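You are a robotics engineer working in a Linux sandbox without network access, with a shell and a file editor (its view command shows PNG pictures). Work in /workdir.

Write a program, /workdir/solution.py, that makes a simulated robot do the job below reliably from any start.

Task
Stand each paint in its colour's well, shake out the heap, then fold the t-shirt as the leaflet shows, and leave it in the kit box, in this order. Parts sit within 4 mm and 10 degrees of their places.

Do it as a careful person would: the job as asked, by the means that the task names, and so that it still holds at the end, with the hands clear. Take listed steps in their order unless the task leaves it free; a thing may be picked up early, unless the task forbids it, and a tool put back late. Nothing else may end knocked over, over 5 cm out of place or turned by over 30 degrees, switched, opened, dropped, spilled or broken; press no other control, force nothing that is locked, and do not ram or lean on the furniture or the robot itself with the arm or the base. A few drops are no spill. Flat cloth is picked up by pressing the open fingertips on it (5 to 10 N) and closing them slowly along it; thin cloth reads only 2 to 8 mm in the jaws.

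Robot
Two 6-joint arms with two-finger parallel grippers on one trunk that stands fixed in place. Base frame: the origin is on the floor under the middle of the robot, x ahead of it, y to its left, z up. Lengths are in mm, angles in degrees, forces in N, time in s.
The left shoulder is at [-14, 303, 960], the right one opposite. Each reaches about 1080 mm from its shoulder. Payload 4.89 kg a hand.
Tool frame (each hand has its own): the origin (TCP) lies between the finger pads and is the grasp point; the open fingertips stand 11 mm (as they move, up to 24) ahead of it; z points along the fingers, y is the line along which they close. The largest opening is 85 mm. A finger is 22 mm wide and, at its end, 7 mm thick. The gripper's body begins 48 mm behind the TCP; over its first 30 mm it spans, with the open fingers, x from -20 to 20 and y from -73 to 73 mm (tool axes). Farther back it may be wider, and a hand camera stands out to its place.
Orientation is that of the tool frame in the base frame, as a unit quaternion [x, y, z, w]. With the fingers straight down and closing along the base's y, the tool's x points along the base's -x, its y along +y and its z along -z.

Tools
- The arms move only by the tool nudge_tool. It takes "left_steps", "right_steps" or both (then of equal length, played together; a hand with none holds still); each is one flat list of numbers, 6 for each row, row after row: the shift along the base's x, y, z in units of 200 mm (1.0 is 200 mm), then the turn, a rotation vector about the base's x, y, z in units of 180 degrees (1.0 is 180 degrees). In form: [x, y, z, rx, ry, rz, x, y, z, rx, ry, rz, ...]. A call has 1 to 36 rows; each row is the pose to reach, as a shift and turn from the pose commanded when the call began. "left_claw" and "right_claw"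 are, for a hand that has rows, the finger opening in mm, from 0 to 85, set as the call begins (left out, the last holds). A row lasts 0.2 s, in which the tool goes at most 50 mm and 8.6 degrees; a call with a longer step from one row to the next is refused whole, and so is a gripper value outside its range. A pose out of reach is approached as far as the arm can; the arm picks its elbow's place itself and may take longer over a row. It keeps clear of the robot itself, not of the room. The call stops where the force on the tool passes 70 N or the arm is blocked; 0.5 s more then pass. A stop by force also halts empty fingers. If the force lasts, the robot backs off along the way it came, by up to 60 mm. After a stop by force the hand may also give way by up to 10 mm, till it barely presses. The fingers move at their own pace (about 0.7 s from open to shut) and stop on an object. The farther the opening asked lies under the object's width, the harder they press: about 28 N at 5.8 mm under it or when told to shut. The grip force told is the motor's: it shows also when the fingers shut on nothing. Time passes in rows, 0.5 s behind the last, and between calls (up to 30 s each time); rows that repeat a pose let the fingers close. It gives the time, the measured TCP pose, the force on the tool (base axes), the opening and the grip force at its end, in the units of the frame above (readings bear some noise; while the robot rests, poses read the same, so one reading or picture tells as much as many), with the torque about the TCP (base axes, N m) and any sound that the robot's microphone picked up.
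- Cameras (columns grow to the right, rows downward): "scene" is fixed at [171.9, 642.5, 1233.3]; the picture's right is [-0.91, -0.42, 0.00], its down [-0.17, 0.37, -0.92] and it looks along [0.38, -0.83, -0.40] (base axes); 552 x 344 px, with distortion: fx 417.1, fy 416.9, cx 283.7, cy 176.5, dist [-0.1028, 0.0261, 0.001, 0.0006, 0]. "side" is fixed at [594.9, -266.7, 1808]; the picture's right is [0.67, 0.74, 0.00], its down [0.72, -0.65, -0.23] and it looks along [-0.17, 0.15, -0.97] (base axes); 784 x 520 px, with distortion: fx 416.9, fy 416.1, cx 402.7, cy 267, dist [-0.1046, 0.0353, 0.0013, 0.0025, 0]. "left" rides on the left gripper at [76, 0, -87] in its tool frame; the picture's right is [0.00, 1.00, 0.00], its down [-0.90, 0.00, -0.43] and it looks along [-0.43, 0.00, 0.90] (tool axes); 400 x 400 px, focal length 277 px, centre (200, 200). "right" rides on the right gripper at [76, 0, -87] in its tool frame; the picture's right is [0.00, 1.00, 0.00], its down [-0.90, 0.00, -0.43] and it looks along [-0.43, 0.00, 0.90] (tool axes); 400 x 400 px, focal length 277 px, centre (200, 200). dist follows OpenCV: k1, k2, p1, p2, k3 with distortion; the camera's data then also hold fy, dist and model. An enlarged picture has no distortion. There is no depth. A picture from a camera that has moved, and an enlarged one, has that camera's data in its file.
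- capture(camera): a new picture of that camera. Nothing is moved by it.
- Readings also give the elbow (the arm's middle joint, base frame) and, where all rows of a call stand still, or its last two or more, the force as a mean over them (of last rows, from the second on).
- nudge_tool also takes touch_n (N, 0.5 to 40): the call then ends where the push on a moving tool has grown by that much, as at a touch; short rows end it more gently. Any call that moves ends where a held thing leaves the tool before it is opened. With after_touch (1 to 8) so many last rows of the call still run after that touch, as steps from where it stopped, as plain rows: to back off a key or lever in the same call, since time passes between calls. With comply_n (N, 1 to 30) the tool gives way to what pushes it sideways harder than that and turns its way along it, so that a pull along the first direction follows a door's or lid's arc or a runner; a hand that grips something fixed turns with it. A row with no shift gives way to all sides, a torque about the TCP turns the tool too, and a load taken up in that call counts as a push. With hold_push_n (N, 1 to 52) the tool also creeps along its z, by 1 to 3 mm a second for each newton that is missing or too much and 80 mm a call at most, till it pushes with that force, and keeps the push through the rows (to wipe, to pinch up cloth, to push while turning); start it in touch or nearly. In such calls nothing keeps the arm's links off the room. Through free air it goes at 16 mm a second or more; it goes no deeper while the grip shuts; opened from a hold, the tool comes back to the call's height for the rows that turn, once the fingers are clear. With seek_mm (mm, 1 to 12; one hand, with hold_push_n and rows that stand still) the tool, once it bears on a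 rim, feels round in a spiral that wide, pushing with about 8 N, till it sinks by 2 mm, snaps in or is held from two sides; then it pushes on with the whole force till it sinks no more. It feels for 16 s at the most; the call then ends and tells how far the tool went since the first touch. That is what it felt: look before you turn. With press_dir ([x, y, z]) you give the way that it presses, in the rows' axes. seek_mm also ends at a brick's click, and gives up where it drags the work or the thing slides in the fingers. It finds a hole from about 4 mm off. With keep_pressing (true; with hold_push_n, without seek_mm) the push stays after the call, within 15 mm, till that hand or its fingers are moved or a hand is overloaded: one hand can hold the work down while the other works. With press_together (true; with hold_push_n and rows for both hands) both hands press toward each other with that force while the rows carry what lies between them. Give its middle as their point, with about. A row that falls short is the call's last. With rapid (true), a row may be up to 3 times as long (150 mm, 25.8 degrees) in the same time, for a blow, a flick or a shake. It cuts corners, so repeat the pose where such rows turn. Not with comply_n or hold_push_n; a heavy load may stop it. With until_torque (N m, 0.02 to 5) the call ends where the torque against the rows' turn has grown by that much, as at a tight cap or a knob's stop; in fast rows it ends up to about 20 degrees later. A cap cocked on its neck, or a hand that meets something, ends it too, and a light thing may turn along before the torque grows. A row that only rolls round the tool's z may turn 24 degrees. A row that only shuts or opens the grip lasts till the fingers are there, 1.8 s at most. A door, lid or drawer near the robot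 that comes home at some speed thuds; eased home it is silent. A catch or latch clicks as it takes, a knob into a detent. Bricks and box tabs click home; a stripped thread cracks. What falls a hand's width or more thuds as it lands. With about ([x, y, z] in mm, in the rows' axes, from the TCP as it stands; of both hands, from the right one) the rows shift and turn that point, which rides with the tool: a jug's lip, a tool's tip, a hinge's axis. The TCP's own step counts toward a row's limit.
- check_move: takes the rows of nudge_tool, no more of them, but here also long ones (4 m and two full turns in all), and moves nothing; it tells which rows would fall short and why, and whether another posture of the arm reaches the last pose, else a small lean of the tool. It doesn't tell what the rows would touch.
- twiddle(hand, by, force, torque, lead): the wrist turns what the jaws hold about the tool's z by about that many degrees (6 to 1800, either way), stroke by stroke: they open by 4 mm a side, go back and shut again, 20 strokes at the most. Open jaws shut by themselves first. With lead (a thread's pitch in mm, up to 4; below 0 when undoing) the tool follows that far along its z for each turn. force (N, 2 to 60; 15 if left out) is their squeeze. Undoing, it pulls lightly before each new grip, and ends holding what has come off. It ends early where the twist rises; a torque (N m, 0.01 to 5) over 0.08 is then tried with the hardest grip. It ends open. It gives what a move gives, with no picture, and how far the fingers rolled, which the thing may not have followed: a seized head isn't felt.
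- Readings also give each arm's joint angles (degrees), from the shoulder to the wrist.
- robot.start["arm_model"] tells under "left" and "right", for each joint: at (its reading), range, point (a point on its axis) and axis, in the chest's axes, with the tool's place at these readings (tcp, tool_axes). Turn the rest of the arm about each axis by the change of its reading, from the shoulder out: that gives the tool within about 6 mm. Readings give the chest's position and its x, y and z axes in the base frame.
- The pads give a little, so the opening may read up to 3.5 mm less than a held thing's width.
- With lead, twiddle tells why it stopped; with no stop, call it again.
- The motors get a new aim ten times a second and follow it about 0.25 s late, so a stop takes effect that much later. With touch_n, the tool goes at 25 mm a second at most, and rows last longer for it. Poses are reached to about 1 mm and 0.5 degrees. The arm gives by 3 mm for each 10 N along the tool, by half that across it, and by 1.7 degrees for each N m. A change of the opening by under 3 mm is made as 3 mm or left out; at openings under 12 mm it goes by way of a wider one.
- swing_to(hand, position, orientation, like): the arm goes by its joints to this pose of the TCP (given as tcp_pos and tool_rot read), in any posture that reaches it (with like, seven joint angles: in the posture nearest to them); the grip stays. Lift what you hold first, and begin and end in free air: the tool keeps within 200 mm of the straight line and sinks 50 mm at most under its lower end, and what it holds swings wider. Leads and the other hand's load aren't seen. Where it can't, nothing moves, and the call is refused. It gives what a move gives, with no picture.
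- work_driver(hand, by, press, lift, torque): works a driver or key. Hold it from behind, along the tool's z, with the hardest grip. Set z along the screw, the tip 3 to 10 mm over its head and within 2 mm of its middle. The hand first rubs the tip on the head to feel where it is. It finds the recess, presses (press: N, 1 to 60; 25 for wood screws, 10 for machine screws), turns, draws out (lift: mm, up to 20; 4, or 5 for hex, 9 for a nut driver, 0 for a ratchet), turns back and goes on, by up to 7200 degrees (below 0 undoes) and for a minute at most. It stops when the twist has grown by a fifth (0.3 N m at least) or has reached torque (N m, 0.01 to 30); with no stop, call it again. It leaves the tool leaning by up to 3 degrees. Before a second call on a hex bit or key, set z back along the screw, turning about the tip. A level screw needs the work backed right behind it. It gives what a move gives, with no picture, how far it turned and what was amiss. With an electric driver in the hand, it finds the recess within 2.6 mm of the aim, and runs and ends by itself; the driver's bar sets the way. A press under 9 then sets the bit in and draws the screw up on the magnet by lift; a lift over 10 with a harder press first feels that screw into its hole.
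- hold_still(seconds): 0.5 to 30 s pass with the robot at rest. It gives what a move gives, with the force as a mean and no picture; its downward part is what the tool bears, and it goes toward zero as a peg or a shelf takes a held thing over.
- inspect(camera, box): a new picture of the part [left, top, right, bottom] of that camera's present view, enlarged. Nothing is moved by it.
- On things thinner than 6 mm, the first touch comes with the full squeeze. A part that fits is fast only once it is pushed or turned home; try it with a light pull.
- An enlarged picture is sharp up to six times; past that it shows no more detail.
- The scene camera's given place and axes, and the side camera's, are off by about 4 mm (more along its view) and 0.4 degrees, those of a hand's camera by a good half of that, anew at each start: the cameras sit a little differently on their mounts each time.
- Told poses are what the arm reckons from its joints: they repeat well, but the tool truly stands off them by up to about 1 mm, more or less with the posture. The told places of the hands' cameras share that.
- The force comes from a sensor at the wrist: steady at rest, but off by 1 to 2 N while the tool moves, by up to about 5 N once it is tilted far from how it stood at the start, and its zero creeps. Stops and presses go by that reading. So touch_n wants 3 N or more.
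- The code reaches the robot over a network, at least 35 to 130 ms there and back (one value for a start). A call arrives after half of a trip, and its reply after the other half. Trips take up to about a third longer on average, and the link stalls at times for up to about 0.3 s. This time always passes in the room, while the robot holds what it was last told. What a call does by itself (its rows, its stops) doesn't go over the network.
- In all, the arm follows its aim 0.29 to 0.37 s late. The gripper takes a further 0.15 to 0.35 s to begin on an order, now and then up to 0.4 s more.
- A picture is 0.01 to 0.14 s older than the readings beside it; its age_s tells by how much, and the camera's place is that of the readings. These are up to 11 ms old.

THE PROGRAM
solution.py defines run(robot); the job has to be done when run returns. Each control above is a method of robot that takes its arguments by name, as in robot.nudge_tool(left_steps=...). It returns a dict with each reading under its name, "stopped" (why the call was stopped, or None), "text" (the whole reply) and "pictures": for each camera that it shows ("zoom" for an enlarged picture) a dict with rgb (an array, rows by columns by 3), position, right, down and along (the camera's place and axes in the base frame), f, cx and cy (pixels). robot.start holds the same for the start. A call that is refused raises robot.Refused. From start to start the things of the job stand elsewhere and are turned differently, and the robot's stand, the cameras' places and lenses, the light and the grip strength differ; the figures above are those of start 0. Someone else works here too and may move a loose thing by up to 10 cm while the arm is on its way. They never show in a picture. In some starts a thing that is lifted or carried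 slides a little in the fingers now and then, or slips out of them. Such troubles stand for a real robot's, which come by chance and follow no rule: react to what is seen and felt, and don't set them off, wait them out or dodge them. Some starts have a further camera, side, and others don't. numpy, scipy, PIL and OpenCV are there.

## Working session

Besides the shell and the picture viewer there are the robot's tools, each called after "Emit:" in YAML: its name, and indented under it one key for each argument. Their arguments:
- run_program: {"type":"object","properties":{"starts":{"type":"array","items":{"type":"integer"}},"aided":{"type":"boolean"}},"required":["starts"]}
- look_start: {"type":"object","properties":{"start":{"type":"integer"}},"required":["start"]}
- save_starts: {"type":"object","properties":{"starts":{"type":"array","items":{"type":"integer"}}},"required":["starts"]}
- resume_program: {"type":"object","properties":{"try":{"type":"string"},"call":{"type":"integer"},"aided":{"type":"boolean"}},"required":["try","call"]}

Start 0 reads:
t: 0.0
left_tcp_pos: [557.9, -52.8, 1081.5]
left_tool_rot: [-0.001, 1.0, 0.0, 0.0]
left_force: [0.0, 0.0, 0.0]
left_wrist_torque: [0.0, 0.0, 0.0]
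left_opening: 85.1
left_grip_force: 0.0
left_joint angles: [32.3, 25.4, 0.0, 67.6, 93.0, 90.0, 32.3]
left_elbow: [209.9, 316.9, 1344.1]
right_tcp_pos: [589.4, -524.6, 1054.2]
right_tool_rot: [0.0, 1.0, 0.0, 0.0]
right_force: [0.0, 0.0, 0.0]
right_wrist_torque: [0.0, 0.0, 0.0]
right_opening: 85.1
right_grip_force: 0.1
right_joint angles: [-25.6, 5.4, 0.0, 97.3, 102.8, 90.0, -25.6]
right_elbow: [100.1, -430.8, 1383.0]
chest position: [-0.2, -0.0, 960.0]
chest axes: [[1.0, 0.0004, 0.0], [-0.0004, 1.0, 0.0], [0.0, 0.0, 1.0]]
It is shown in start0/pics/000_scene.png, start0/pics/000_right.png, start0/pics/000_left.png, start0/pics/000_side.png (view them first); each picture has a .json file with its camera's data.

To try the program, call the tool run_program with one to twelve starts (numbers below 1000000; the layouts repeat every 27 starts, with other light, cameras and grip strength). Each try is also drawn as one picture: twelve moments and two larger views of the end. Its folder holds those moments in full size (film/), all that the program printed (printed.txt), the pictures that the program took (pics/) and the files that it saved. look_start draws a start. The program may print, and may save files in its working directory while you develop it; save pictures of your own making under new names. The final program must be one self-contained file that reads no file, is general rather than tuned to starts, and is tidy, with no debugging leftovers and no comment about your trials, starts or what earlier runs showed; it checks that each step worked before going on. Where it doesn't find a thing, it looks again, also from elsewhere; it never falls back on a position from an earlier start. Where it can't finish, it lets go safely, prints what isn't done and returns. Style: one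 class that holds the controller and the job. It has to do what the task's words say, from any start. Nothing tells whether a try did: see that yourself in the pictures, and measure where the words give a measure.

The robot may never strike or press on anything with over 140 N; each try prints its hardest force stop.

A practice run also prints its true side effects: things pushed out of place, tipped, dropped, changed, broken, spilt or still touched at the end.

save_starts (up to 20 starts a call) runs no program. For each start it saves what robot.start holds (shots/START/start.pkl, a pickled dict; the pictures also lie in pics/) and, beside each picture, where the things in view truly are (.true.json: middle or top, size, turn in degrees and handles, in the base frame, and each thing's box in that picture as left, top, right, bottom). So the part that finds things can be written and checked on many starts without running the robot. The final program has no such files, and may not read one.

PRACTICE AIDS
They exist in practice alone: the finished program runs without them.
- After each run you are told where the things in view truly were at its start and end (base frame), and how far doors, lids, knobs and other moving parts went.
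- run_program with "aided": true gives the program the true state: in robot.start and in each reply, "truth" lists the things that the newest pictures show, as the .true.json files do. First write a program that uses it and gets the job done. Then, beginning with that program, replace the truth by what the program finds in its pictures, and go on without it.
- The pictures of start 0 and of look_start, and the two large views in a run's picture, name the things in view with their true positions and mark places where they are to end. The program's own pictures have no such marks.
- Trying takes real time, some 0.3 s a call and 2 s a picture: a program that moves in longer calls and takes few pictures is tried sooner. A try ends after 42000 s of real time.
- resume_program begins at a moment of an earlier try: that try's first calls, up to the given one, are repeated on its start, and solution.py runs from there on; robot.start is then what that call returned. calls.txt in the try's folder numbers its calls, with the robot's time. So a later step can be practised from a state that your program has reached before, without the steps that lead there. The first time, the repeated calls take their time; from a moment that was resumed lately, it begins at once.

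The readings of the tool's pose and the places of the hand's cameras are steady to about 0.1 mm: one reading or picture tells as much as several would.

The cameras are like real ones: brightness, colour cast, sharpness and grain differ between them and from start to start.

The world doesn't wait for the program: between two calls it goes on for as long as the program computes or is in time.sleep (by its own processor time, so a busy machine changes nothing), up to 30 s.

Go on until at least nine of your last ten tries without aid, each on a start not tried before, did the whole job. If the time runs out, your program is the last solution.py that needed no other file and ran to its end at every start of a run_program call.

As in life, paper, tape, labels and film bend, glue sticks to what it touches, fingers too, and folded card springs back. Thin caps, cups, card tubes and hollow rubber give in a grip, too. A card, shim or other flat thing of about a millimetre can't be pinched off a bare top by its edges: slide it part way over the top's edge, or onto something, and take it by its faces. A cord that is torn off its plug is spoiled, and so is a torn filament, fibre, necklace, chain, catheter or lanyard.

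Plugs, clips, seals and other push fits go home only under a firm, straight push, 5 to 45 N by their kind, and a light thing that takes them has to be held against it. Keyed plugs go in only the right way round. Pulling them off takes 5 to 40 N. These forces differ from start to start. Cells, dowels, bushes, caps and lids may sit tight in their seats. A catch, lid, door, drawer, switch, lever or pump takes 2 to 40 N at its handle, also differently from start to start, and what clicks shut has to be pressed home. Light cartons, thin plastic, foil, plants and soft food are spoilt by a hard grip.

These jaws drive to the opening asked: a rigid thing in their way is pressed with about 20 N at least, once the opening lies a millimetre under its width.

```bash
cd /workdir; ls -laR . | head -50; cat start0/pics/*.json; nproc; free -g; python3 -c "import numpy, scipy, cv2, PIL; print(numpy.__version__, scipy.__version__, cv2.__version__, PIL.__version__)"; python3 --version
```

```text
.:
total 16
drwxr-xr-x  4 agent agent 4096 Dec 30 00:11 .
drwxr-xr-x 22 root  root  4096 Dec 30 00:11 ..
drwxr-xr-x  2 agent agent 4096 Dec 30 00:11 pics
drwxr-xr-x  3 agent agent 4096 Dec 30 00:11 start0

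./pics:
total 8
drwxr-xr-x 2 agent agent 4096 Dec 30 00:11 .
drwxr-xr-x 4 agent agent 4096 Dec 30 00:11 ..

./start0:
total 12
drwxr-xr-x 3 agent agent 4096 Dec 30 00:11 .
drwxr-xr-x 4 agent agent 4096 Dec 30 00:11 ..
drwxr-xr-x 2 agent agent 4096 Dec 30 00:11 pics

./start0/pics:
total 1276
drwxr-xr-x 2 agent agent   4096 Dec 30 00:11 .
drwxr-xr-x 3 agent agent   4096 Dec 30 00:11 ..
-rw-r--r-- 1 agent agent    191 Jan  1  1970 000_left.json
-rw-r--r-- 1 agent agent 238362 Jan  1  1970 000_left.png
-rw-r--r-- 1 agent agent    195 Jan  1  1970 000_right.json
-rw-r--r-- 1 agent agent 238484 Jan  1  1970 000_right.png
-rw-r--r-- 1 agent agent    274 Jan  1  1970 000_scene.json
-rw-r--r-- 1 agent agent 280844 Jan  1  1970 000_scene.png
-rw-r--r-- 1 agent agent    273 Jan  1  1970 000_side.json
-rw-r--r-- 1 agent agent 514033 Jan  1  1970 000_side.png
{"position": [481.9, -53.1, 1168.5], "right": [-0.0012, 1.0, 0.0006], "down": [0.902, 0.0008, 0.4318], "along": [0.4318, 0.0011, -0.902], "f": 277.2, "cx": 200.0, "cy": 200.0, "age_s": 0.044}{"position": [512.4, -525.5, 1141.1], "right": [-0.0001, 1.0, 0.0007], "down": [0.9022, -0.0002, 0.4313], "along": [0.4313, 0.0006, -0.9022], "f": 277.2, "cx": 200.0, "cy": 200.0, "age_s": 0.038}{"position": [171.9, 642.5, 1233.3], "right": [-0.9074, -0.4202, 0.0], "down": [-0.1691, 0.3651, -0.9155], "along": [0.3847, -0.8307, -0.4024], "f": 417.1, "cx": 283.7, "cy": 176.5, "fy": 416.9, "dist": [-0.1028, 0.0261, 0.001, 0.0006, 0], "model": "radial", "age_s": 0.058}{"position": [594.9, -266.7, 1808.0], "right": [0.6692, 0.7431, 0.0], "down": [0.7237, -0.6518, -0.2266], "along": [-0.1684, 0.1516, -0.974], "f": 416.9, "cx": 402.7, "cy": 267.0, "fy": 416.1, "dist": [-0.1046, 0.0353, 0.0013, 0.0025, 0], "model": "radial", "age_s": 0.056}2
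               total        used        free      shared  buff/cache   available
Mem:               3           0           3           0           0           3
Swap:              0           0           0
2.3.5 1.16.1 4.12.0 12.3.0
Python 3.13.15
```

View /workdir/start0/pics/000_scene.png

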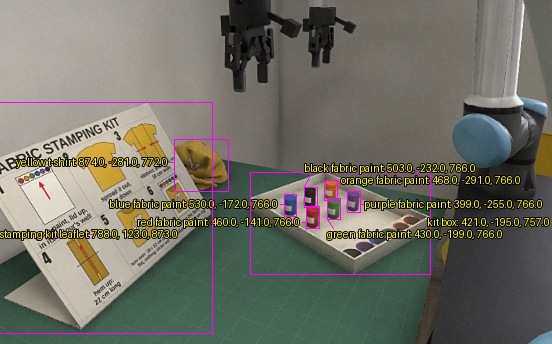

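View /workdir/start0/pics/000_side.png

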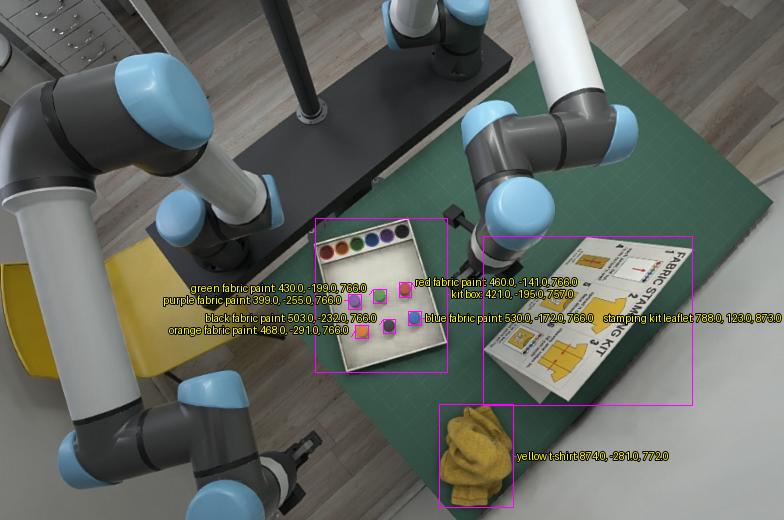

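View /workdir/start0/pics/000_left.png

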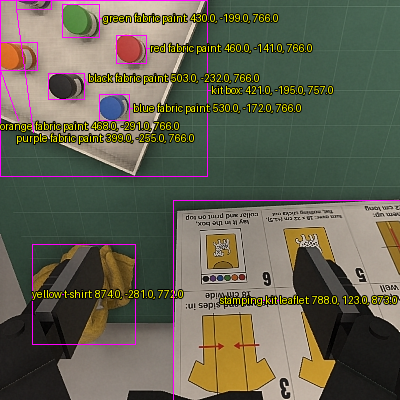

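View /workdir/start0/pics/000_right.png

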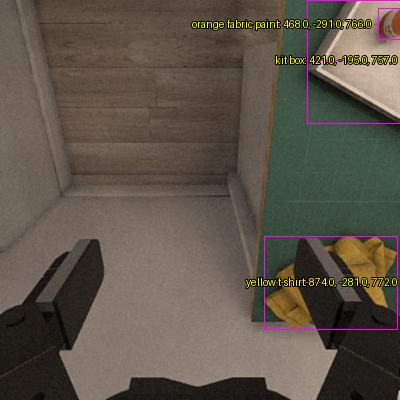

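Emit:
save_starts:
  starts: [0,1,2,3,4,5,6,7,8,9,10,11,12,13]

```text
shots/0: start.pkl, pics/000_scene.true.json, pics/000_right.true.json, pics/000_left.true.json, pics/000_side.true.json
shots/1: start.pkl, pics/000_scene.true.json, pics/000_right.true.json, pics/000_left.true.json, pics/000_side.true.json
shots/2: start.pkl, pics/000_scene.true.json, pics/000_right.true.json, pics/000_left.true.json, pics/000_side.true.json
shots/3: start.pkl, pics/000_scene.true.json, pics/000_right.true.json, pics/000_left.true.json, pics/000_side.true.json
shots/4: start.pkl, pics/000_scene.true.json, pics/000_right.true.json, pics/000_left.true.json, pics/000_side.true.json
shots/5: start.pkl, pics/000_scene.true.json, pics/000_right.true.json, pics/000_left.true.json, pics/000_side.true.json
shots/6: start.pkl, pics/000_scene.true.json, pics/000_right.true.json, pics/000_left.true.json, pics/000_side.true.json
shots/7: start.pkl, pics/000_scene.true.json, pics/000_right.true.json, pics/000_left.true.json, pics/000_side.true.json
shots/8: start.pkl, pics/000_scene.true.json, pics/000_right.true.json, pics/000_left.true.json, pics/000_side.true.json
shots/9: start.pkl, pics/000_scene.true.json, pics/000_right.true.json, pics/000_left.true.json, pics/000_side.true.json
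shots/10: start.pkl, pics/000_scene.true.json, pics/000_right.true.json, pics/000_left.true.json, pics/000_side.true.json
shots/11: start.pkl, pics/000_scene.true.json, pics/000_right.true.json, pics/000_left.true.json, pics/000_side.true.json
shots/12: start.pkl, pics/000_scene.true.json, pics/000_right.true.json, pics/000_left.true.json, pics/000_side.true.json
shots/13: start.pkl, pics/000_scene.true.json, pics/000_right.true.json, pics/000_left.true.json, pics/000_side.true.json
```

```bash
cd /workdir; ls -R shots | head -40
```

```text
shots:
0
1
10
11
12
13
2
3
4
5
6
7
8
9

shots/0:
pics
start.pkl

shots/0/pics:
000_left.json
000_left.png
000_left.true.json
000_right.json
000_right.png
000_right.true.json
000_scene.json
000_scene.png
000_scene.true.json
000_side.json
000_side.png
000_side.true.json

shots/1:
pics
start.pkl

shots/1/pics:
000_left.json
```

Emit:
save_starts:
  starts: [14,15,16,17,18,19,20,21,22,23,24,25,26]

```text
shots/14: start.pkl, pics/000_scene.true.json, pics/000_right.true.json, pics/000_left.true.json, pics/000_side.true.json
shots/15: start.pkl, pics/000_scene.true.json, pics/000_right.true.json, pics/000_left.true.json, pics/000_side.true.json
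shots/16: start.pkl, pics/000_scene.true.json, pics/000_right.true.json, pics/000_left.true.json, pics/000_side.true.json
shots/17: start.pkl, pics/000_scene.true.json, pics/000_right.true.json, pics/000_left.true.json, pics/000_side.true.json
shots/18: start.pkl, pics/000_scene.true.json, pics/000_right.true.json, pics/000_left.true.json, pics/000_side.true.json
shots/19: start.pkl, pics/000_scene.true.json, pics/000_right.true.json, pics/000_left.true.json, pics/000_side.true.json
shots/20: start.pkl, pics/000_scene.true.json, pics/000_right.true.json, pics/000_left.true.json, pics/000_side.true.json
shots/21: start.pkl, pics/000_scene.true.json, pics/000_right.true.json, pics/000_left.true.json, pics/000_side.true.json
shots/22: start.pkl, pics/000_scene.true.json, pics/000_right.true.json, pics/000_left.true.json, pics/000_side.true.json
shots/23: start.pkl, pics/000_scene.true.json, pics/000_right.true.json, pics/000_left.true.json, pics/000_side.true.json
shots/24: start.pkl, pics/000_scene.true.json, pics/000_right.true.json, pics/000_left.true.json, pics/000_side.true.json
shots/25: start.pkl, pics/000_scene.true.json, pics/000_right.true.json, pics/000_left.true.json, pics/000_side.true.json
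shots/26: start.pkl, pics/000_scene.true.json, pics/000_right.true.json, pics/000_left.true.json, pics/000_side.true.json
```

```bash
cd /workdir; cat shots/0/pics/000_side.true.json; echo; python3 -c "
import pickle
d=pickle.load(open('shots/0/start.pkl','rb'))
for k,v in d.items():
    if k!='pictures': print(k, v)
for k,v in d['pictures'].items(): print(k, {a:b for a,b in v.items() if a!='rgb'})
"
```

```text
{"time_s": 0.0, "things": [{"name": "kit box", "centre": [421.0, -195.0, 757.0], "size": [256.0, 338.0, 34.0], "yaw": 64.0, "tilt": 0, "foot_top_z": [740.0, 774.0], "box": [315, 218, 447, 372]}, {"name": "red fabric paint", "centre": [460.0, -141.0, 766.0], "size": [30.0, 30.0, 43.0], "yaw": 64.0, "tilt": 0, "foot_top_z": [745.0, 788.0], "box": [399, 282, 411, 297]}, {"name": "orange fabric paint", "centre": [468.0, -291.0, 766.0], "size": [30.0, 30.0, 43.0], "yaw": 64.0, "tilt": 0, "foot_top_z": [745.0, 788.0], "box": [355, 325, 368, 338]}, {"name": "green fabric paint", "centre": [430.0, -199.0, 766.0], "size": [30.0, 30.0, 43.0], "yaw": 64.0, "tilt": 0, "foot_top_z": [745.0, 788.0], "box": [373, 289, 386, 303]}, {"name": "blue fabric paint", "centre": [530.0, -172.0, 766.0], "size": [30.0, 30.0, 43.0], "yaw": 64.0, "tilt": 0, "foot_top_z": [745.0, 788.0], "box": [408, 311, 421, 325]}, {"name": "purple fabric paint", "centre": [399.0, -255.0, 766.0], "size": [30.0, 30.0, 43.0], "yaw": 64.0, "tilt": 0, "foot_top_z": [745.0, 788.0], "box": [348, 294, 361, 309]}, {"name": "black fabric paint", "centre": [503.0, -232.0, 766.0], "size": [30.0, 30.0, 43.0], "yaw": 64.0, "tilt": 0, "foot_top_z": [745.0, 788.0], "box": [383, 319, 395, 333]}, {"name": "kit box inside", "top": [443.0, -206.0, 745.0], "size": [246.0, 278.0], "yaw": 64.0}, {"name": "yellow t-shirt", "centre":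 [874.0, -281.0, 772.0], "corners": [[776.0, -224.0, 744.0], [914.0, -401.0, 748.0], [970.0, -330.0, 742.0], [809.0, -177.0, 743.0]], "top_z": 851.0, "own_corners": [[794.0, -280.0, 741.0], [867.0, -277.0, 741.0], [917.0, -382.0, 741.0], [823.0, -200.0, 741.0]], "lies_open": 0.2, "neck": [956.0, -308.0, 745.0], "box": [439, 404, 513, 507]}, {"name": "stamping kit leaflet", "centre": [788.0, 123.0, 873.0], "size": [420.0, 193.0, 265.0], "yaw": -87.0, "tilt": 0, "foot_top_z": [740.0, 1005.0], "box": [483, 236, 692, 405]}]}
stopped None
text t: 0.0
left_tcp_pos: [557.9, -52.8, 1081.5]
left_tool_rot: [-0.001, 1.0, 0.0, 0.0]
left_force: [0.0, 0.0, 0.0]
left_wrist_torque: [0.0, 0.0, 0.0]
left_opening: 85.1
left_grip_force: 0.0
left_joint angles: [32.3, 25.4, 0.0, 67.6, 93.0, 90.0, 32.3]
left_elbow: [209.9, 316.9, 1344.1]
right_tcp_pos: [589.4, -524.6, 1054.2]
right_tool_rot: [0.0, 1.0, 0.0, 0.0]
right_force: [0.0, 0.0, 0.0]
right_wrist_torque: [0.0, 0.0, 0.0]
right_opening: 85.1
right_grip_force: 0.1
right_joint angles: [-25.6, 5.4, 0.0, 97.3, 102.8, 90.0, -25.6]
right_elbow: [100.1, -430.8, 1383.0]
chest position: [-0.2, -0.0, 960.0]
chest axes: [[1.0, 0.0004, 0.0], [-0.0004, 1.0, 0.0], [0.0, 0.0, 1.0]]
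t 0.0
left_tcp_pos [557.9, -52.8, 1081.5]
left_tool_rot [-0.001, 1.0, 0.0, 0.0]
left_force [0.0, 0.0, 0.0]
left_wrist_torque [0.0, 0.0, 0.0]
left_opening 85.1
left_grip_force 0.0
left_joint angles [32.3, 25.4, 0.0, 67.6, 93.0, 90.0, 32.3]
left_elbow [209.9, 316.9, 1344.1]
right_tcp_pos [589.4, -524.6, 1054.2]
right_tool_rot [0.0, 1.0, 0.0, 0.0]
right_force [0.0, 0.0, 0.0]
right_wrist_torque [0.0, 0.0, 0.0]
right_opening 85.1
right_grip_force 0.1
right_joint angles [-25.6, 5.4, 0.0, 97.3, 102.8, 90.0, -25.6]
right_elbow [100.1, -430.8, 1383.0]
chest position [-0.2, -0.0, 960.0]
chest axes [[1.0, 0.0004, 0.0], [-0.0004, 1.0, 0.0], [0.0, 0.0, 1.0]]
arm_model {'left': {'at': [32.27, 25.36, 0.0, 67.64, 93.02, 89.98, 32.31], 'range': [[-170.0, 170.0], [-95.0, 112.0], [0.0, 0.0], [2.0, 164.0], [-66.0, 273.0], [-170.0, 170.0], [-175.0, 175.0]], 'point': [[60.0, 420.0, 0.0], [-13.7, 303.3, 0.0], [-13.7, 303.3, 0.0], [210.2, 316.9, 384.0], [541.2, 107.9, 363.5], [473.4, 0.5, 363.5], [557.9, -53.0, 263.6]], 'axis': [[0.0, 0.0, -1.0], [0.534, 0.8455, 0.0], [0.0, 0.0, 0.0], [0.534, 0.8455, 0.0], [-0.534, -0.8455, 0.0], [0.8455, -0.534, 0.0003], [0.0, 0.0005, 1.0]], 'slides': [False, False, False, False, False, False, False], 'tcp': [557.9, -53.0, 121.5], 'tool_axes': [[-1.0, -0.0007, 0.0], [-0.0007, 1.0, -0.0005], [0.0, -0.0005, -1.0]]}, 'right': {'at': [-25.58, 5.44, 0.0, 97.35, 102.76, 90.02, -25.55], 'range': [[-170.0, 170.0], [-95.0, 112.0], [0.0, 0.0], [2.0, 164.0], [-66.0, 273.0], [-170.0, 170.0], [-175.0, 175.0]], 'point': [[60.0, -420.0, 0.0], [119.6, -295.5, 0.0], [119.6, -295.5, 0.0], [99.4, -431.1, 423.1], [444.2, -596.1, 336.3], [499.0, -481.6, 336.3], [589.2, -524.8, 236.3]], 'axis': [[0.0, 0.0, 1.0], [0.4318, 0.902, 0.0], [0.0, 0.0, 0.0], [0.4318, 0.902, 0.0], [-0.4318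, -0.902, 0.0], [-0.902, 0.4318, 0.0005], [-0.0006, -0.0001, -1.0]], 'slides': [False, False, False, False, False, False, False], 'tcp': [589.1, -524.8, 94.2], 'tool_axes': [[-1.0, 0.0005, 0.0006], [0.0005, 1.0, -0.0001], [-0.0006, -0.0001, -1.0]]}}
scene {'position': array([ 171.9,  642.5, 1233.3]), 'right': array([-0.9074, -0.4202,  0.    ]), 'down': array([-0.1691,  0.3651, -0.9155]), 'along': array([ 0.3847, -0.8307, -0.4024]), 'f': 417.1, 'cx': 283.7, 'cy': 176.5, 'fy': 416.9, 'dist': array([-0.1028,  0.0261,  0.001 ,  0.0006,  0.    ]), 'model': 'radial', 'age_s': 0.058}
right {'position': array([ 512.4, -525.5, 1141.1]), 'right': array([-1.e-04,  1.e+00,  7.e-04]), 'down': array([ 9.022e-01, -2.000e-04,  4.313e-01]), 'along': array([ 4.313e-01,  6.000e-04, -9.022e-01]), 'f': 277.2, 'cx': 200.0, 'cy': 200.0, 'age_s': 0.038}
left {'position': array([ 481.9,  -53.1, 1168.5]), 'right': array([-1.2e-03,  1.0e+00,  6.0e-04]), 'down': array([9.020e-01, 8.000e-04, 4.318e-01]), 'along': array([ 0.4318,  0.0011, -0.902 ]), 'f': 277.2, 'cx': 200.0, 'cy': 200.0, 'age_s': 0.044}
side {'position': array([ 594.9, -266.7, 1808. ]), 'right': array([0.6692, 0.7431, 0.    ]), 'down': array([ 0.7237, -0.6518, -0.2266]), 'along': array([-0.1684,  0.1516, -0.974 ]), 'f': 416.9, 'cx': 402.7, 'cy': 267.0, 'fy': 416.1, 'dist': array([-0.1046,  0.0353,  0.0013,  0.0025,  0.    ]), 'model': 'radial', 'age_s': 0.056}
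```

```bash
cd /workdir; cat > tools_montage.py <<'EOF'
import sys, numpy as np
from PIL import Image, ImageDraw
def montage(paths, cols, out, scale=1.0, labels=None):
    ims=[Image.open(p).convert('RGB') if isinstance(p,str) else Image.fromarray(p) for p in paths]
    w=int(max(i.width for i in ims)*scale); h=int(max(i.height for i in ims)*scale)
    rows=(len(ims)+cols-1)//cols
    M=Image.new('RGB',(w*cols,h*rows))
    for k,im in enumerate(ims):
        im=im.resize((int(im.width*scale),int(im.height*scale)),Image.LANCZOS)
        d=ImageDraw.Draw(im); d.text((3,3),str(labels[k]) if labels else str(k),fill=(255,255,0))
        M.paste(im,((k%cols)*w,(k//cols)*h))
    M.save(out)
EOF
mkdir -p view; python3 -c "
from tools_montage import montage
import os,json,pickle
montage([f'shots/{i}/pics/000_scene.png' for i in range(0,12)],3,'view/a.png',1.0,list(range(0,12)))
montage([f'shots/{i}/pics/000_scene.png' for i in range(12,27)],3,'view/b.png',1.0,list(range(12,27)))
for i in range(27):
    T={}
    for c in ['scene','side','left','right']:
        p=f'shots/{i}/pics/000_{c}.true.json'
        if os.path.exists(p):
            for t in json.load(open(p))['things']: T[t['name']]=t
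    d=pickle.load(open(f'shots/{i}/start.pkl','rb'))
    s=[t for n,t in T.items() if 'shirt' in n]
    b=T.get('kit box'); l=T.get('stamping kit leaflet')
    print(i,list(d['pictures']),'box',b and (b['centre'],b['size'],b['yaw']),'leaf',l and (l['centre'],l['yaw'],l['size']),[(x['name'],x['centre'],x['top_z']) for x in s],[n for n in T if 'paint' not in n and 'kit' not in n and 'shirt' not in n], len([n for n in T if 'paint' in n]))
    print('    ',d['left_tcp_pos'],d['right_tcp_pos'],d['chest position'],d['pictures']['scene']['position'],d['pictures']['scene']['rgb'].shape, d['pictures']['left']['rgb'].shape, d['pictures']['left']['f'])
"
```

```text
0 ['scene', 'right', 'left', 'side'] box ([421.0, -195.0, 757.0], [256.0, 338.0, 34.0], 64.0) leaf ([788.0, 123.0, 873.0], -87.0, [420.0, 193.0, 265.0]) [('yellow t-shirt', [874.0, -281.0, 772.0], 851.0)] [] 6
     [557.9, -52.8, 1081.5] [589.4, -524.6, 1054.2] [-0.2, -0.0, 960.0] [ 171.9  642.5 1233.3] (344, 552, 3) (400, 400, 3) 277.2
1 ['scene', 'right', 'left', 'side'] box ([463.0, 46.0, 757.0], [256.0, 338.0, 34.0], 165.0) leaf ([816.0, 207.0, 873.0], -80.0, [420.0, 193.0, 265.0]) [('yellow t-shirt', [858.0, -222.0, 772.0], 851.0)] [] 6
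     [581.8, 362.4, 1041.2] [537.1, -161.4, 1046.1] [0.0, -0.2, 960.1] [ 164.  -717.  1151.7] (344, 552, 3) (400, 400, 3) 277.2
2 ['scene', 'right', 'left', 'side'] box ([521.0, 36.0, 757.0], [256.0, 338.0, 34.0], 68.0) leaf ([855.0, 342.0, 873.0], -91.0, [420.0, 193.0, 265.0]) [('yellow t-shirt', [873.0, 46.0, 772.0], 851.0)] [] 6
     [575.3, 315.7, 1070.8] [550.2, -249.5, 1054.3] [-0.3, -0.2, 960.0] [ 214.4 -656.4 1106.7] (344, 552, 3) (400, 400, 3) 277.2
3 ['scene', 'right', 'left', 'side'] box ([600.0, -18.0, 757.0], [256.0, 338.0, 34.0], 1.0) leaf ([880.0, 286.0, 873.0], -84.0, [420.0, 193.0, 265.0]) [('yellow t-shirt', [955.0, -121.0, 772.0], 851.0)] [] 6
     [683.1, 162.6, 989.6] [533.9, -337.2, 1087.8] [-0.1, -0.0, 960.0] [ 336.7  792.5 1269.6] (344, 552, 3) (400, 400, 3) 277.2
4 ['scene', 'right', 'left', 'side'] box ([452.0, 8.0, 757.0], [256.0, 338.0, 34.0], -67.0) leaf ([793.0, 372.0, 873.0], -90.0, [420.0, 193.0, 265.0]) [('yellow t-shirt', [827.0, -31.0, 772.0], 851.0)] [] 6
     [651.7, 270.2, 1034.3] [658.5, -321.6, 1034.5] [0.1, -0.0, 959.9] [ 194.7 1261.  1398.8] (344, 552, 3) (400, 400, 3) 277.2
5 ['scene', 'right', 'left', 'side'] box ([471.0, -42.0, 757.0], [256.0, 338.0, 34.0], -125.0) leaf ([821.0, 255.0, 873.0], -87.0, [420.0, 193.0, 265.0]) [('yellow t-shirt', [857.0, -71.0, 772.0], 851.0)] [] 6
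     [548.0, 247.3, 1087.0] [520.1, -209.5, 1082.6] [-0.1, -0.1, 960.2] [  -6.4  732.3 1191.3] (344, 552, 3) (400, 400, 3) 277.2
6 ['scene', 'right', 'left', 'side'] box ([454.0, -55.0, 757.0], [256.0, 338.0, 34.0], -175.0) leaf ([836.0, 192.0, 873.0], -104.0, [420.0, 193.0, 265.0]) [('yellow t-shirt', [879.0, -109.0, 772.0], 851.0)] [] 6
     [672.2, 267.8, 1022.9] [670.9, -268.4, 1027.0] [-0.0, -0.2, 960.2] [ 472.9 -781.1 1201.9] (344, 552, 3) (400, 400, 3) 277.2
7 ['scene', 'right', 'left', 'side'] box ([353.0, 42.0, 757.0], [256.0, 338.0, 34.0], -13.0) leaf ([754.0, 343.0, 873.0], -105.0, [420.0, 193.0, 265.0]) [('yellow t-shirt', [855.0, -136.0, 772.0], 851.0)] [] 6
     [620.1, 277.8, 1023.6] [599.0, -318.1, 1000.5] [0.1, 0.1, 960.0] [  91.1  940.3 1169.1] (344, 552, 3) (400, 400, 3) 277.2
8 ['scene', 'right', 'left', 'side'] box ([429.0, 59.0, 757.0], [256.0, 338.0, 34.0], -90.0) leaf ([826.0, 462.0, 873.0], -94.0, [420.0, 193.0, 265.0]) [('yellow t-shirt', [862.0, 17.0, 772.0], 851.0)] [] 6
     [674.8, 380.5, 1060.2] [662.8, -208.6, 986.6] [0.1, -0.1, 960.0] [ -77.   842.8 1296.3] (344, 552, 3) (400, 400, 3) 277.2
9 ['scene', 'right', 'left', 'side'] box ([476.0, -43.0, 757.0], [256.0, 338.0, 34.0], 52.0) leaf ([805.0, 300.0, 873.0], -90.0, [420.0, 193.0, 265.0]) [('yellow t-shirt', [832.0, -55.0, 772.0], 851.0)] [] 6
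     [534.1, 170.1, 1060.3] [677.6, -393.0, 1009.3] [-0.1, -0.0, 960.0] [ 122.8 1200.5 1178.9] (344, 552, 3) (400, 400, 3) 277.2
10 ['scene', 'right', 'left', 'side'] box ([384.0, 23.0, 757.0], [256.0, 338.0, 34.0], -162.0) leaf ([764.0, 310.0, 873.0], -105.0, [420.0, 193.0, 265.0]) [('yellow t-shirt', [839.0, -71.0, 772.0], 851.0)] [] 6
     [604.1, 253.5, 1012.2] [518.8, -212.3, 1088.8] [-0.0, -0.0, 960.0] [  48.7  872.3 1217.2] (344, 552, 3) (400, 400, 3) 277.2
11 ['scene', 'right', 'left', 'side'] box ([414.0, 91.0, 757.0], [256.0, 338.0, 34.0], 87.0) leaf ([784.0, 289.0, 873.0], -76.0, [420.0, 193.0, 265.0]) [('yellow t-shirt', [849.0, -15.0, 772.0], 851.0)] [] 6
     [552.7, 257.0, 1037.4] [530.9, -180.0, 1033.7] [0.0, -0.1, 959.8] [ 202.5 -636.3 1222.3] (344, 552, 3) (400, 400, 3) 277.2
12 ['scene', 'right', 'left', 'side'] box ([359.0, -24.0, 757.0], [256.0, 338.0, 34.0], 90.0) leaf ([786.0, 276.0, 873.0], -94.0, [420.0, 193.0, 265.0]) [('yellow t-shirt', [821.0, -130.0, 772.0], 851.0)] [] 6
     [519.8, 209.9, 1063.0] [648.3, -403.1, 1087.3] [-0.0, 0.2, 960.1] [ 155.4  875.6 1098.8] (344, 552, 3) (400, 400, 3) 277.2
13 ['scene', 'right', 'left', 'side'] box ([469.0, 41.0, 757.0], [256.0, 338.0, 34.0], -84.0) leaf ([806.0, 245.0, 873.0], -88.0, [420.0, 193.0, 265.0]) [('yellow t-shirt', [832.0, -72.0, 772.0], 851.0)] [] 6
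     [635.4, 319.3, 1011.6] [674.3, -233.3, 981.5] [-0.0, -0.0, 960.0] [  33.7  738.2 1264.3] (344, 552, 3) (400, 400, 3) 277.2
14 ['scene', 'right', 'left', 'side'] box ([543.0, 123.0, 757.0], [256.0, 338.0, 34.0], 156.0) leaf ([858.0, 215.0, 873.0], -86.0, [420.0, 193.0, 265.0]) [('yellow t-shirt', [891.0, -125.0, 772.0], 851.0)] [] 6
     [488.2, 396.2, 985.8] [672.7, -181.8, 1012.6] [0.1, -0.0, 960.1] [  69.8 -521.9 1123.2] (344, 552, 3) (400, 400, 3) 277.2
15 ['scene', 'right', 'left', 'side'] box ([490.0, -27.0, 757.0], [256.0, 338.0, 34.0], 125.0) leaf ([837.0, 171.0, 873.0], -90.0, [420.0, 193.0, 265.0]) [('yellow t-shirt', [905.0, -166.0, 772.0], 851.0)] [] 6
     [593.4, 157.8, 983.9] [623.1, -289.1, 1003.4] [-0.1, 0.0, 960.0] [  25.7  691.  1047.3] (344, 552, 3) (400, 400, 3) 277.2
16 ['scene', 'right', 'left', 'side'] box ([480.0, 78.0, 757.0], [256.0, 338.0, 34.0], 67.0) leaf ([808.0, 371.0, 873.0], -93.0, [420.0, 193.0, 265.0]) [('yellow t-shirt', [856.0, -27.0, 772.0], 851.0)] [] 6
     [546.3, 290.5, 990.7] [598.3, -228.4, 1083.4] [0.3, -0.1, 960.0] [ 198.   953.3 1056.7] (344, 552, 3) (400, 400, 3) 277.2
17 ['scene', 'right', 'left', 'side'] box ([543.0, 24.0, 757.0], [256.0, 338.0, 34.0], 147.0) leaf ([855.0, 250.0, 873.0], -90.0, [420.0, 193.0, 265.0]) [('yellow t-shirt', [917.0, -102.0, 772.0], 851.0)] [] 6
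     [661.1, 272.4, 1034.4] [520.1, -209.6, 1073.0] [0.0, -0.1, 960.0] [ -42.  1096.5 1189.7] (344, 552, 3) (400, 400, 3) 277.2
18 ['scene', 'right', 'left', 'side'] box ([461.0, 93.0, 757.0], [256.0, 338.0, 34.0], 38.0) leaf ([803.0, 419.0, 873.0], -85.0, [420.0, 193.0, 265.0]) [('yellow t-shirt', [933.0, 34.0, 772.0], 851.0)] [] 6
     [682.3, 335.9, 1028.4] [590.5, -150.4, 1010.7] [0.1, -0.0, 960.1] [ 294.7 -610.  1129.6] (344, 552, 3) (400, 400, 3) 277.2
19 ['scene', 'right', 'left', 'side'] box ([468.0, 44.0, 757.0], [256.0, 338.0, 34.0], -99.0) leaf ([840.0, 228.0, 873.0], -70.0, [420.0, 193.0, 265.0]) [('yellow t-shirt', [877.0, -187.0, 772.0], 851.0)] [] 6
     [523.4, 200.6, 990.6] [677.9, -249.8, 1025.9] [0.1, 0.1, 960.1] [ 553.7 -852.3 1155.3] (344, 552, 3) (400, 400, 3) 277.2
20 ['scene', 'right', 'left', 'side'] box ([499.0, -127.0, 757.0], [256.0, 338.0, 34.0], -78.0) leaf ([838.0, 217.0, 873.0], -97.0, [420.0, 193.0, 265.0]) [('yellow t-shirt', [901.0, -181.0, 772.0], 851.0)] [] 6
     [560.2, 21.8, 1057.9] [525.1, -460.4, 1017.9] [0.0, -0.1, 960.2] [-168.1  950.5 1345.3] (344, 552, 3) (400, 400, 3) 277.2
21 ['scene', 'right', 'left', 'side'] box ([448.0, 16.0, 757.0], [256.0, 338.0, 34.0], 145.0) leaf ([843.0, 312.0, 873.0], -88.0, [420.0, 193.0, 265.0]) [('yellow t-shirt', [879.0, -52.0, 772.0], 851.0)] [] 6
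     [574.5, 287.3, 990.2] [598.9, -254.1, 1004.3] [0.1, -0.0, 960.0] [  42.8 -574.9 1183.9] (344, 552, 3) (400, 400, 3) 277.2
22 ['scene', 'right', 'left', 'side'] box ([586.0, 103.0, 757.0], [256.0, 338.0, 34.0], -175.0) leaf ([897.0, 206.0, 873.0], -94.0, [420.0, 193.0, 265.0]) [('yellow t-shirt', [969.0, -122.0, 772.0], 851.0)] [] 6
     [623.1, 465.8, 1056.9] [543.6, -137.1, 1071.3] [0.1, -0.2, 960.0] [ 232.5 -596.6 1224. ] (344, 552, 3) (400, 400, 3) 277.2
23 ['scene', 'right', 'left', 'side'] box ([550.0, 143.0, 757.0], [256.0, 338.0, 34.0], -132.0) leaf ([903.0, 293.0, 873.0], -87.0, [420.0, 193.0, 265.0]) [('yellow t-shirt', [948.0, 6.0, 772.0], 851.0)] [] 6
     [566.2, 452.6, 1017.7] [631.2, -125.3, 983.8] [-0.2, 0.2, 960.2] [ 148.  -572.5 1147. ] (344, 552, 3) (400, 400, 3) 277.2
24 ['scene', 'right', 'left', 'side'] box ([437.0, 66.0, 757.0], [256.0, 338.0, 34.0], -58.0) leaf ([795.0, 323.0, 873.0], -100.0, [420.0, 193.0, 265.0]) [('yellow t-shirt', [839.0, -25.0, 772.0], 851.0)] [] 6
     [579.9, 234.2, 1048.7] [544.0, -137.4, 1045.0] [-0.1, -0.0, 959.9] [ 179.5 1021.4 1114.2] (344, 552, 3) (400, 400, 3) 277.2
25 ['scene', 'right', 'left', 'side'] box ([543.0, 78.0, 757.0], [256.0, 338.0, 34.0], -143.0) leaf ([890.0, 352.0, 873.0], -86.0, [420.0, 193.0, 265.0]) [('yellow t-shirt', [927.0, -12.0, 772.0], 851.0)] [] 6
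     [637.9, 433.7, 1051.3] [536.3, -162.8, 984.1] [0.0, -0.1, 960.0] [ 215.6  927.3 1171.1] (344, 552, 3) (400, 400, 3) 277.2
26 ['scene', 'right', 'left', 'side'] box ([484.0, -39.0, 757.0], [256.0, 338.0, 34.0], -124.0) leaf ([853.0, 304.0, 873.0], -86.0, [420.0, 193.0, 265.0]) [('yellow t-shirt', [899.0, -181.0, 772.0], 851.0)] [] 6
     [645.1, 274.0, 1025.5] [616.8, -297.6, 1017.5] [0.0, 0.1, 960.1] [ 138.9  862.1 1144.4] (344, 552, 3) (400, 400, 3) 277.2
```

View /workdir/view/a.png

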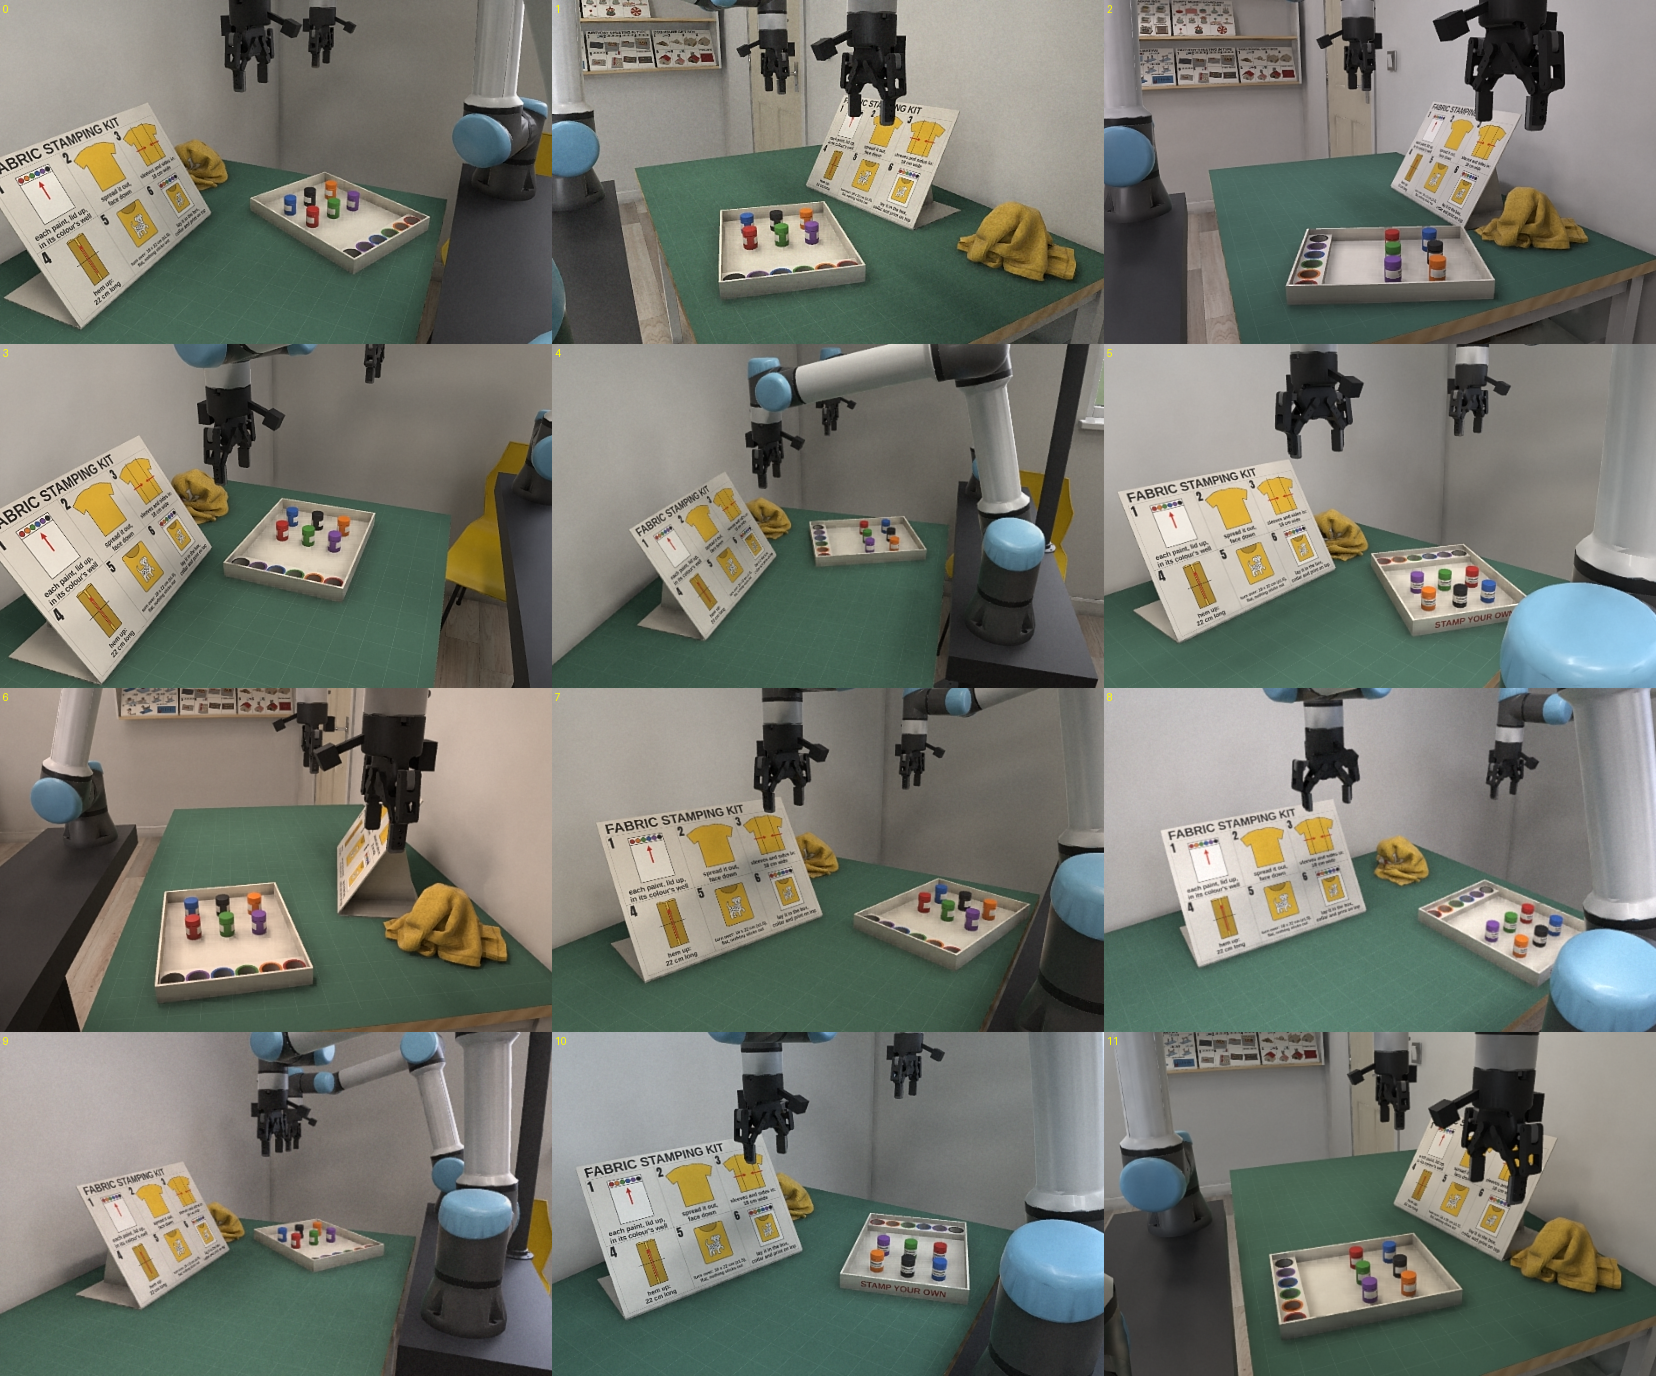

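```bash
cd /workdir; python3 -c "
from tools_montage import montage
import os,json,pickle, numpy as np
montage([f'shots/{i}/pics/000_side.png' for i in range(0,12)],3,'view/a.png',0.75,list(range(0,12)))
for i in range(27):
    T={}
    for c in ['scene','side','left','right']:
        p=f'shots/{i}/pics/000_{c}.true.json'
        if os.path.exists(p):
            for t in json.load(open(p))['things']: T[t['name']]=t
    d=pickle.load(open(f'shots/{i}/start.pkl','rb'))
    s=[t for n,t in T.items() if 'shirt' in n][0]
    c=np.array(s['centre']); oc=np.array(s['own_corners'])-c; nk=np.array(s['neck'])-c
    a=np.arctan2(nk[1],nk[0]); R=np.array([[np.cos(a),np.sin(a)],[-np.sin(a),np.cos(a)]])
    print(i,round(np.degrees(a)),(oc[:,:2]@R.T).round().tolist(), d['pictures']['side']['position'])
"
```

```text
0 -18 [[-76.0, -24.0], [-8.0, 2.0], [72.0, -82.0], [-74.0, 61.0]] [ 594.9 -266.7 1808. ]
1 -34 [[-76.0, -25.0], [-7.0, 1.0], [73.0, -82.0], [-73.0, 59.0]] [ 216.1  112.9 1763.6]
2 2 [[-75.0, -25.0], [-7.0, 1.0], [73.0, -83.0], [-73.0, 60.0]] [ 552.6   25.4 1797.3]
3 -26 [[-76.0, -25.0], [-8.0, 2.0], [73.0, -82.0], [-74.0, 60.0]] [ 813.4 -106.9 1766.4]
4 -7 [[-76.0, -25.0], [-8.0, 2.0], [73.0, -82.0], [-73.0, 60.0]] [ 727.8  -52.7 1817.3]
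5 9 [[-75.0, -25.0], [-8.0, 1.0], [74.0, -82.0], [-73.0, 60.0]] [  99.4   69.8 2085.3]
6 3 [[-75.0, -26.0], [-8.0, 1.0], [73.0, -82.0], [-73.0, 59.0]] [ 237.2  -37.1 1732.4]
7 -11 [[-74.0, -26.0], [-7.0, 2.0], [74.0, -82.0], [-73.0, 59.0]] [ -51.4   24.1 2119.6]
8 0 [[-75.0, -26.0], [-7.0, 1.0], [74.0, -82.0], [-73.0, 59.0]] [ 572.3  428.5 1835.5]
9 -10 [[-75.0, -25.0], [-7.0, 2.0], [73.0, -83.0], [-73.0, 59.0]] [ 733.2   50.3 1823.2]
10 -6 [[-75.0, -26.0], [-7.0, 1.0], [74.0, -83.0], [-73.0, 60.0]] [ 403.5  196.2 1827.3]
11 -16 [[-75.0, -25.0], [-8.0, 2.0], [73.0, -82.0], [-73.0, 60.0]] [ 291.5  -63.3 1739.6]
12 -21 [[-75.0, -25.0], [-7.0, 2.0], [73.0, -82.0], [-73.0, 60.0]] [ 642.1   11.1 1846.6]
13 -12 [[-76.0, -24.0], [-8.0, 2.0], [73.0, -83.0], [-73.0, 60.0]] [ 256.9   93.6 1766. ]
14 -10 [[-75.0, -25.0], [-7.0, 2.0], [73.0, -83.0], [-73.0, 59.0]] [ 327.   208.2 1718.8]
15 -24 [[-74.0, -25.0], [-7.0, 1.0], [74.0, -83.0], [-73.0, 60.0]] [ 131.   -78.1 2065.1]
16 -22 [[-75.0, -25.0], [-7.0, 2.0], [74.0, -83.0], [-73.0, 59.0]] [ 724.9   96.4 1787.9]
17 -11 [[-74.0, -26.0], [-7.0, 2.0], [74.0, -82.0], [-73.0, 59.0]] [ 316.3  -93.6 1723.8]
18 -15 [[-75.0, -24.0], [-8.0, 2.0], [72.0, -83.0], [-73.0, 61.0]] [ 654.3  259.9 1798.1]
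19 -32 [[-76.0, -26.0], [-8.0, 1.0], [73.0, -83.0], [-74.0, 60.0]] [ 544.6  139.4 1840.3]
20 -8 [[-75.0, -25.0], [-7.0, 2.0], [73.0, -83.0], [-73.0, 59.0]] [ 689.9 -187.1 1839.2]
21 -19 [[-76.0, -25.0], [-8.0, 2.0], [73.0, -82.0], [-73.0, 60.0]] [  84.9   33.3 2064.2]
22 -19 [[-76.0, -25.0], [-8.0, 2.0], [73.0, -83.0], [-73.0, 60.0]] [ 339.3  184.3 1777.8]
23 -21 [[-75.0, -25.0], [-7.0, 3.0], [73.0, -82.0], [-73.0, 60.0]] [ 712.2   51.3 1802.2]
24 -12 [[-76.0, -24.0], [-8.0, 2.0], [73.0, -83.0], [-73.0, 61.0]] [ 709.5  -53.7 1782.1]
25 -20 [[-76.0, -25.0], [-8.0, 1.0], [73.0, -82.0], [-73.0, 60.0]] [ 277.5  238.7 1748.8]
26 -22 [[-75.0, -24.0], [-7.0, 2.0], [74.0, -83.0], [-72.0, 61.0]] [ 325.6 -113.  1790.5]
```

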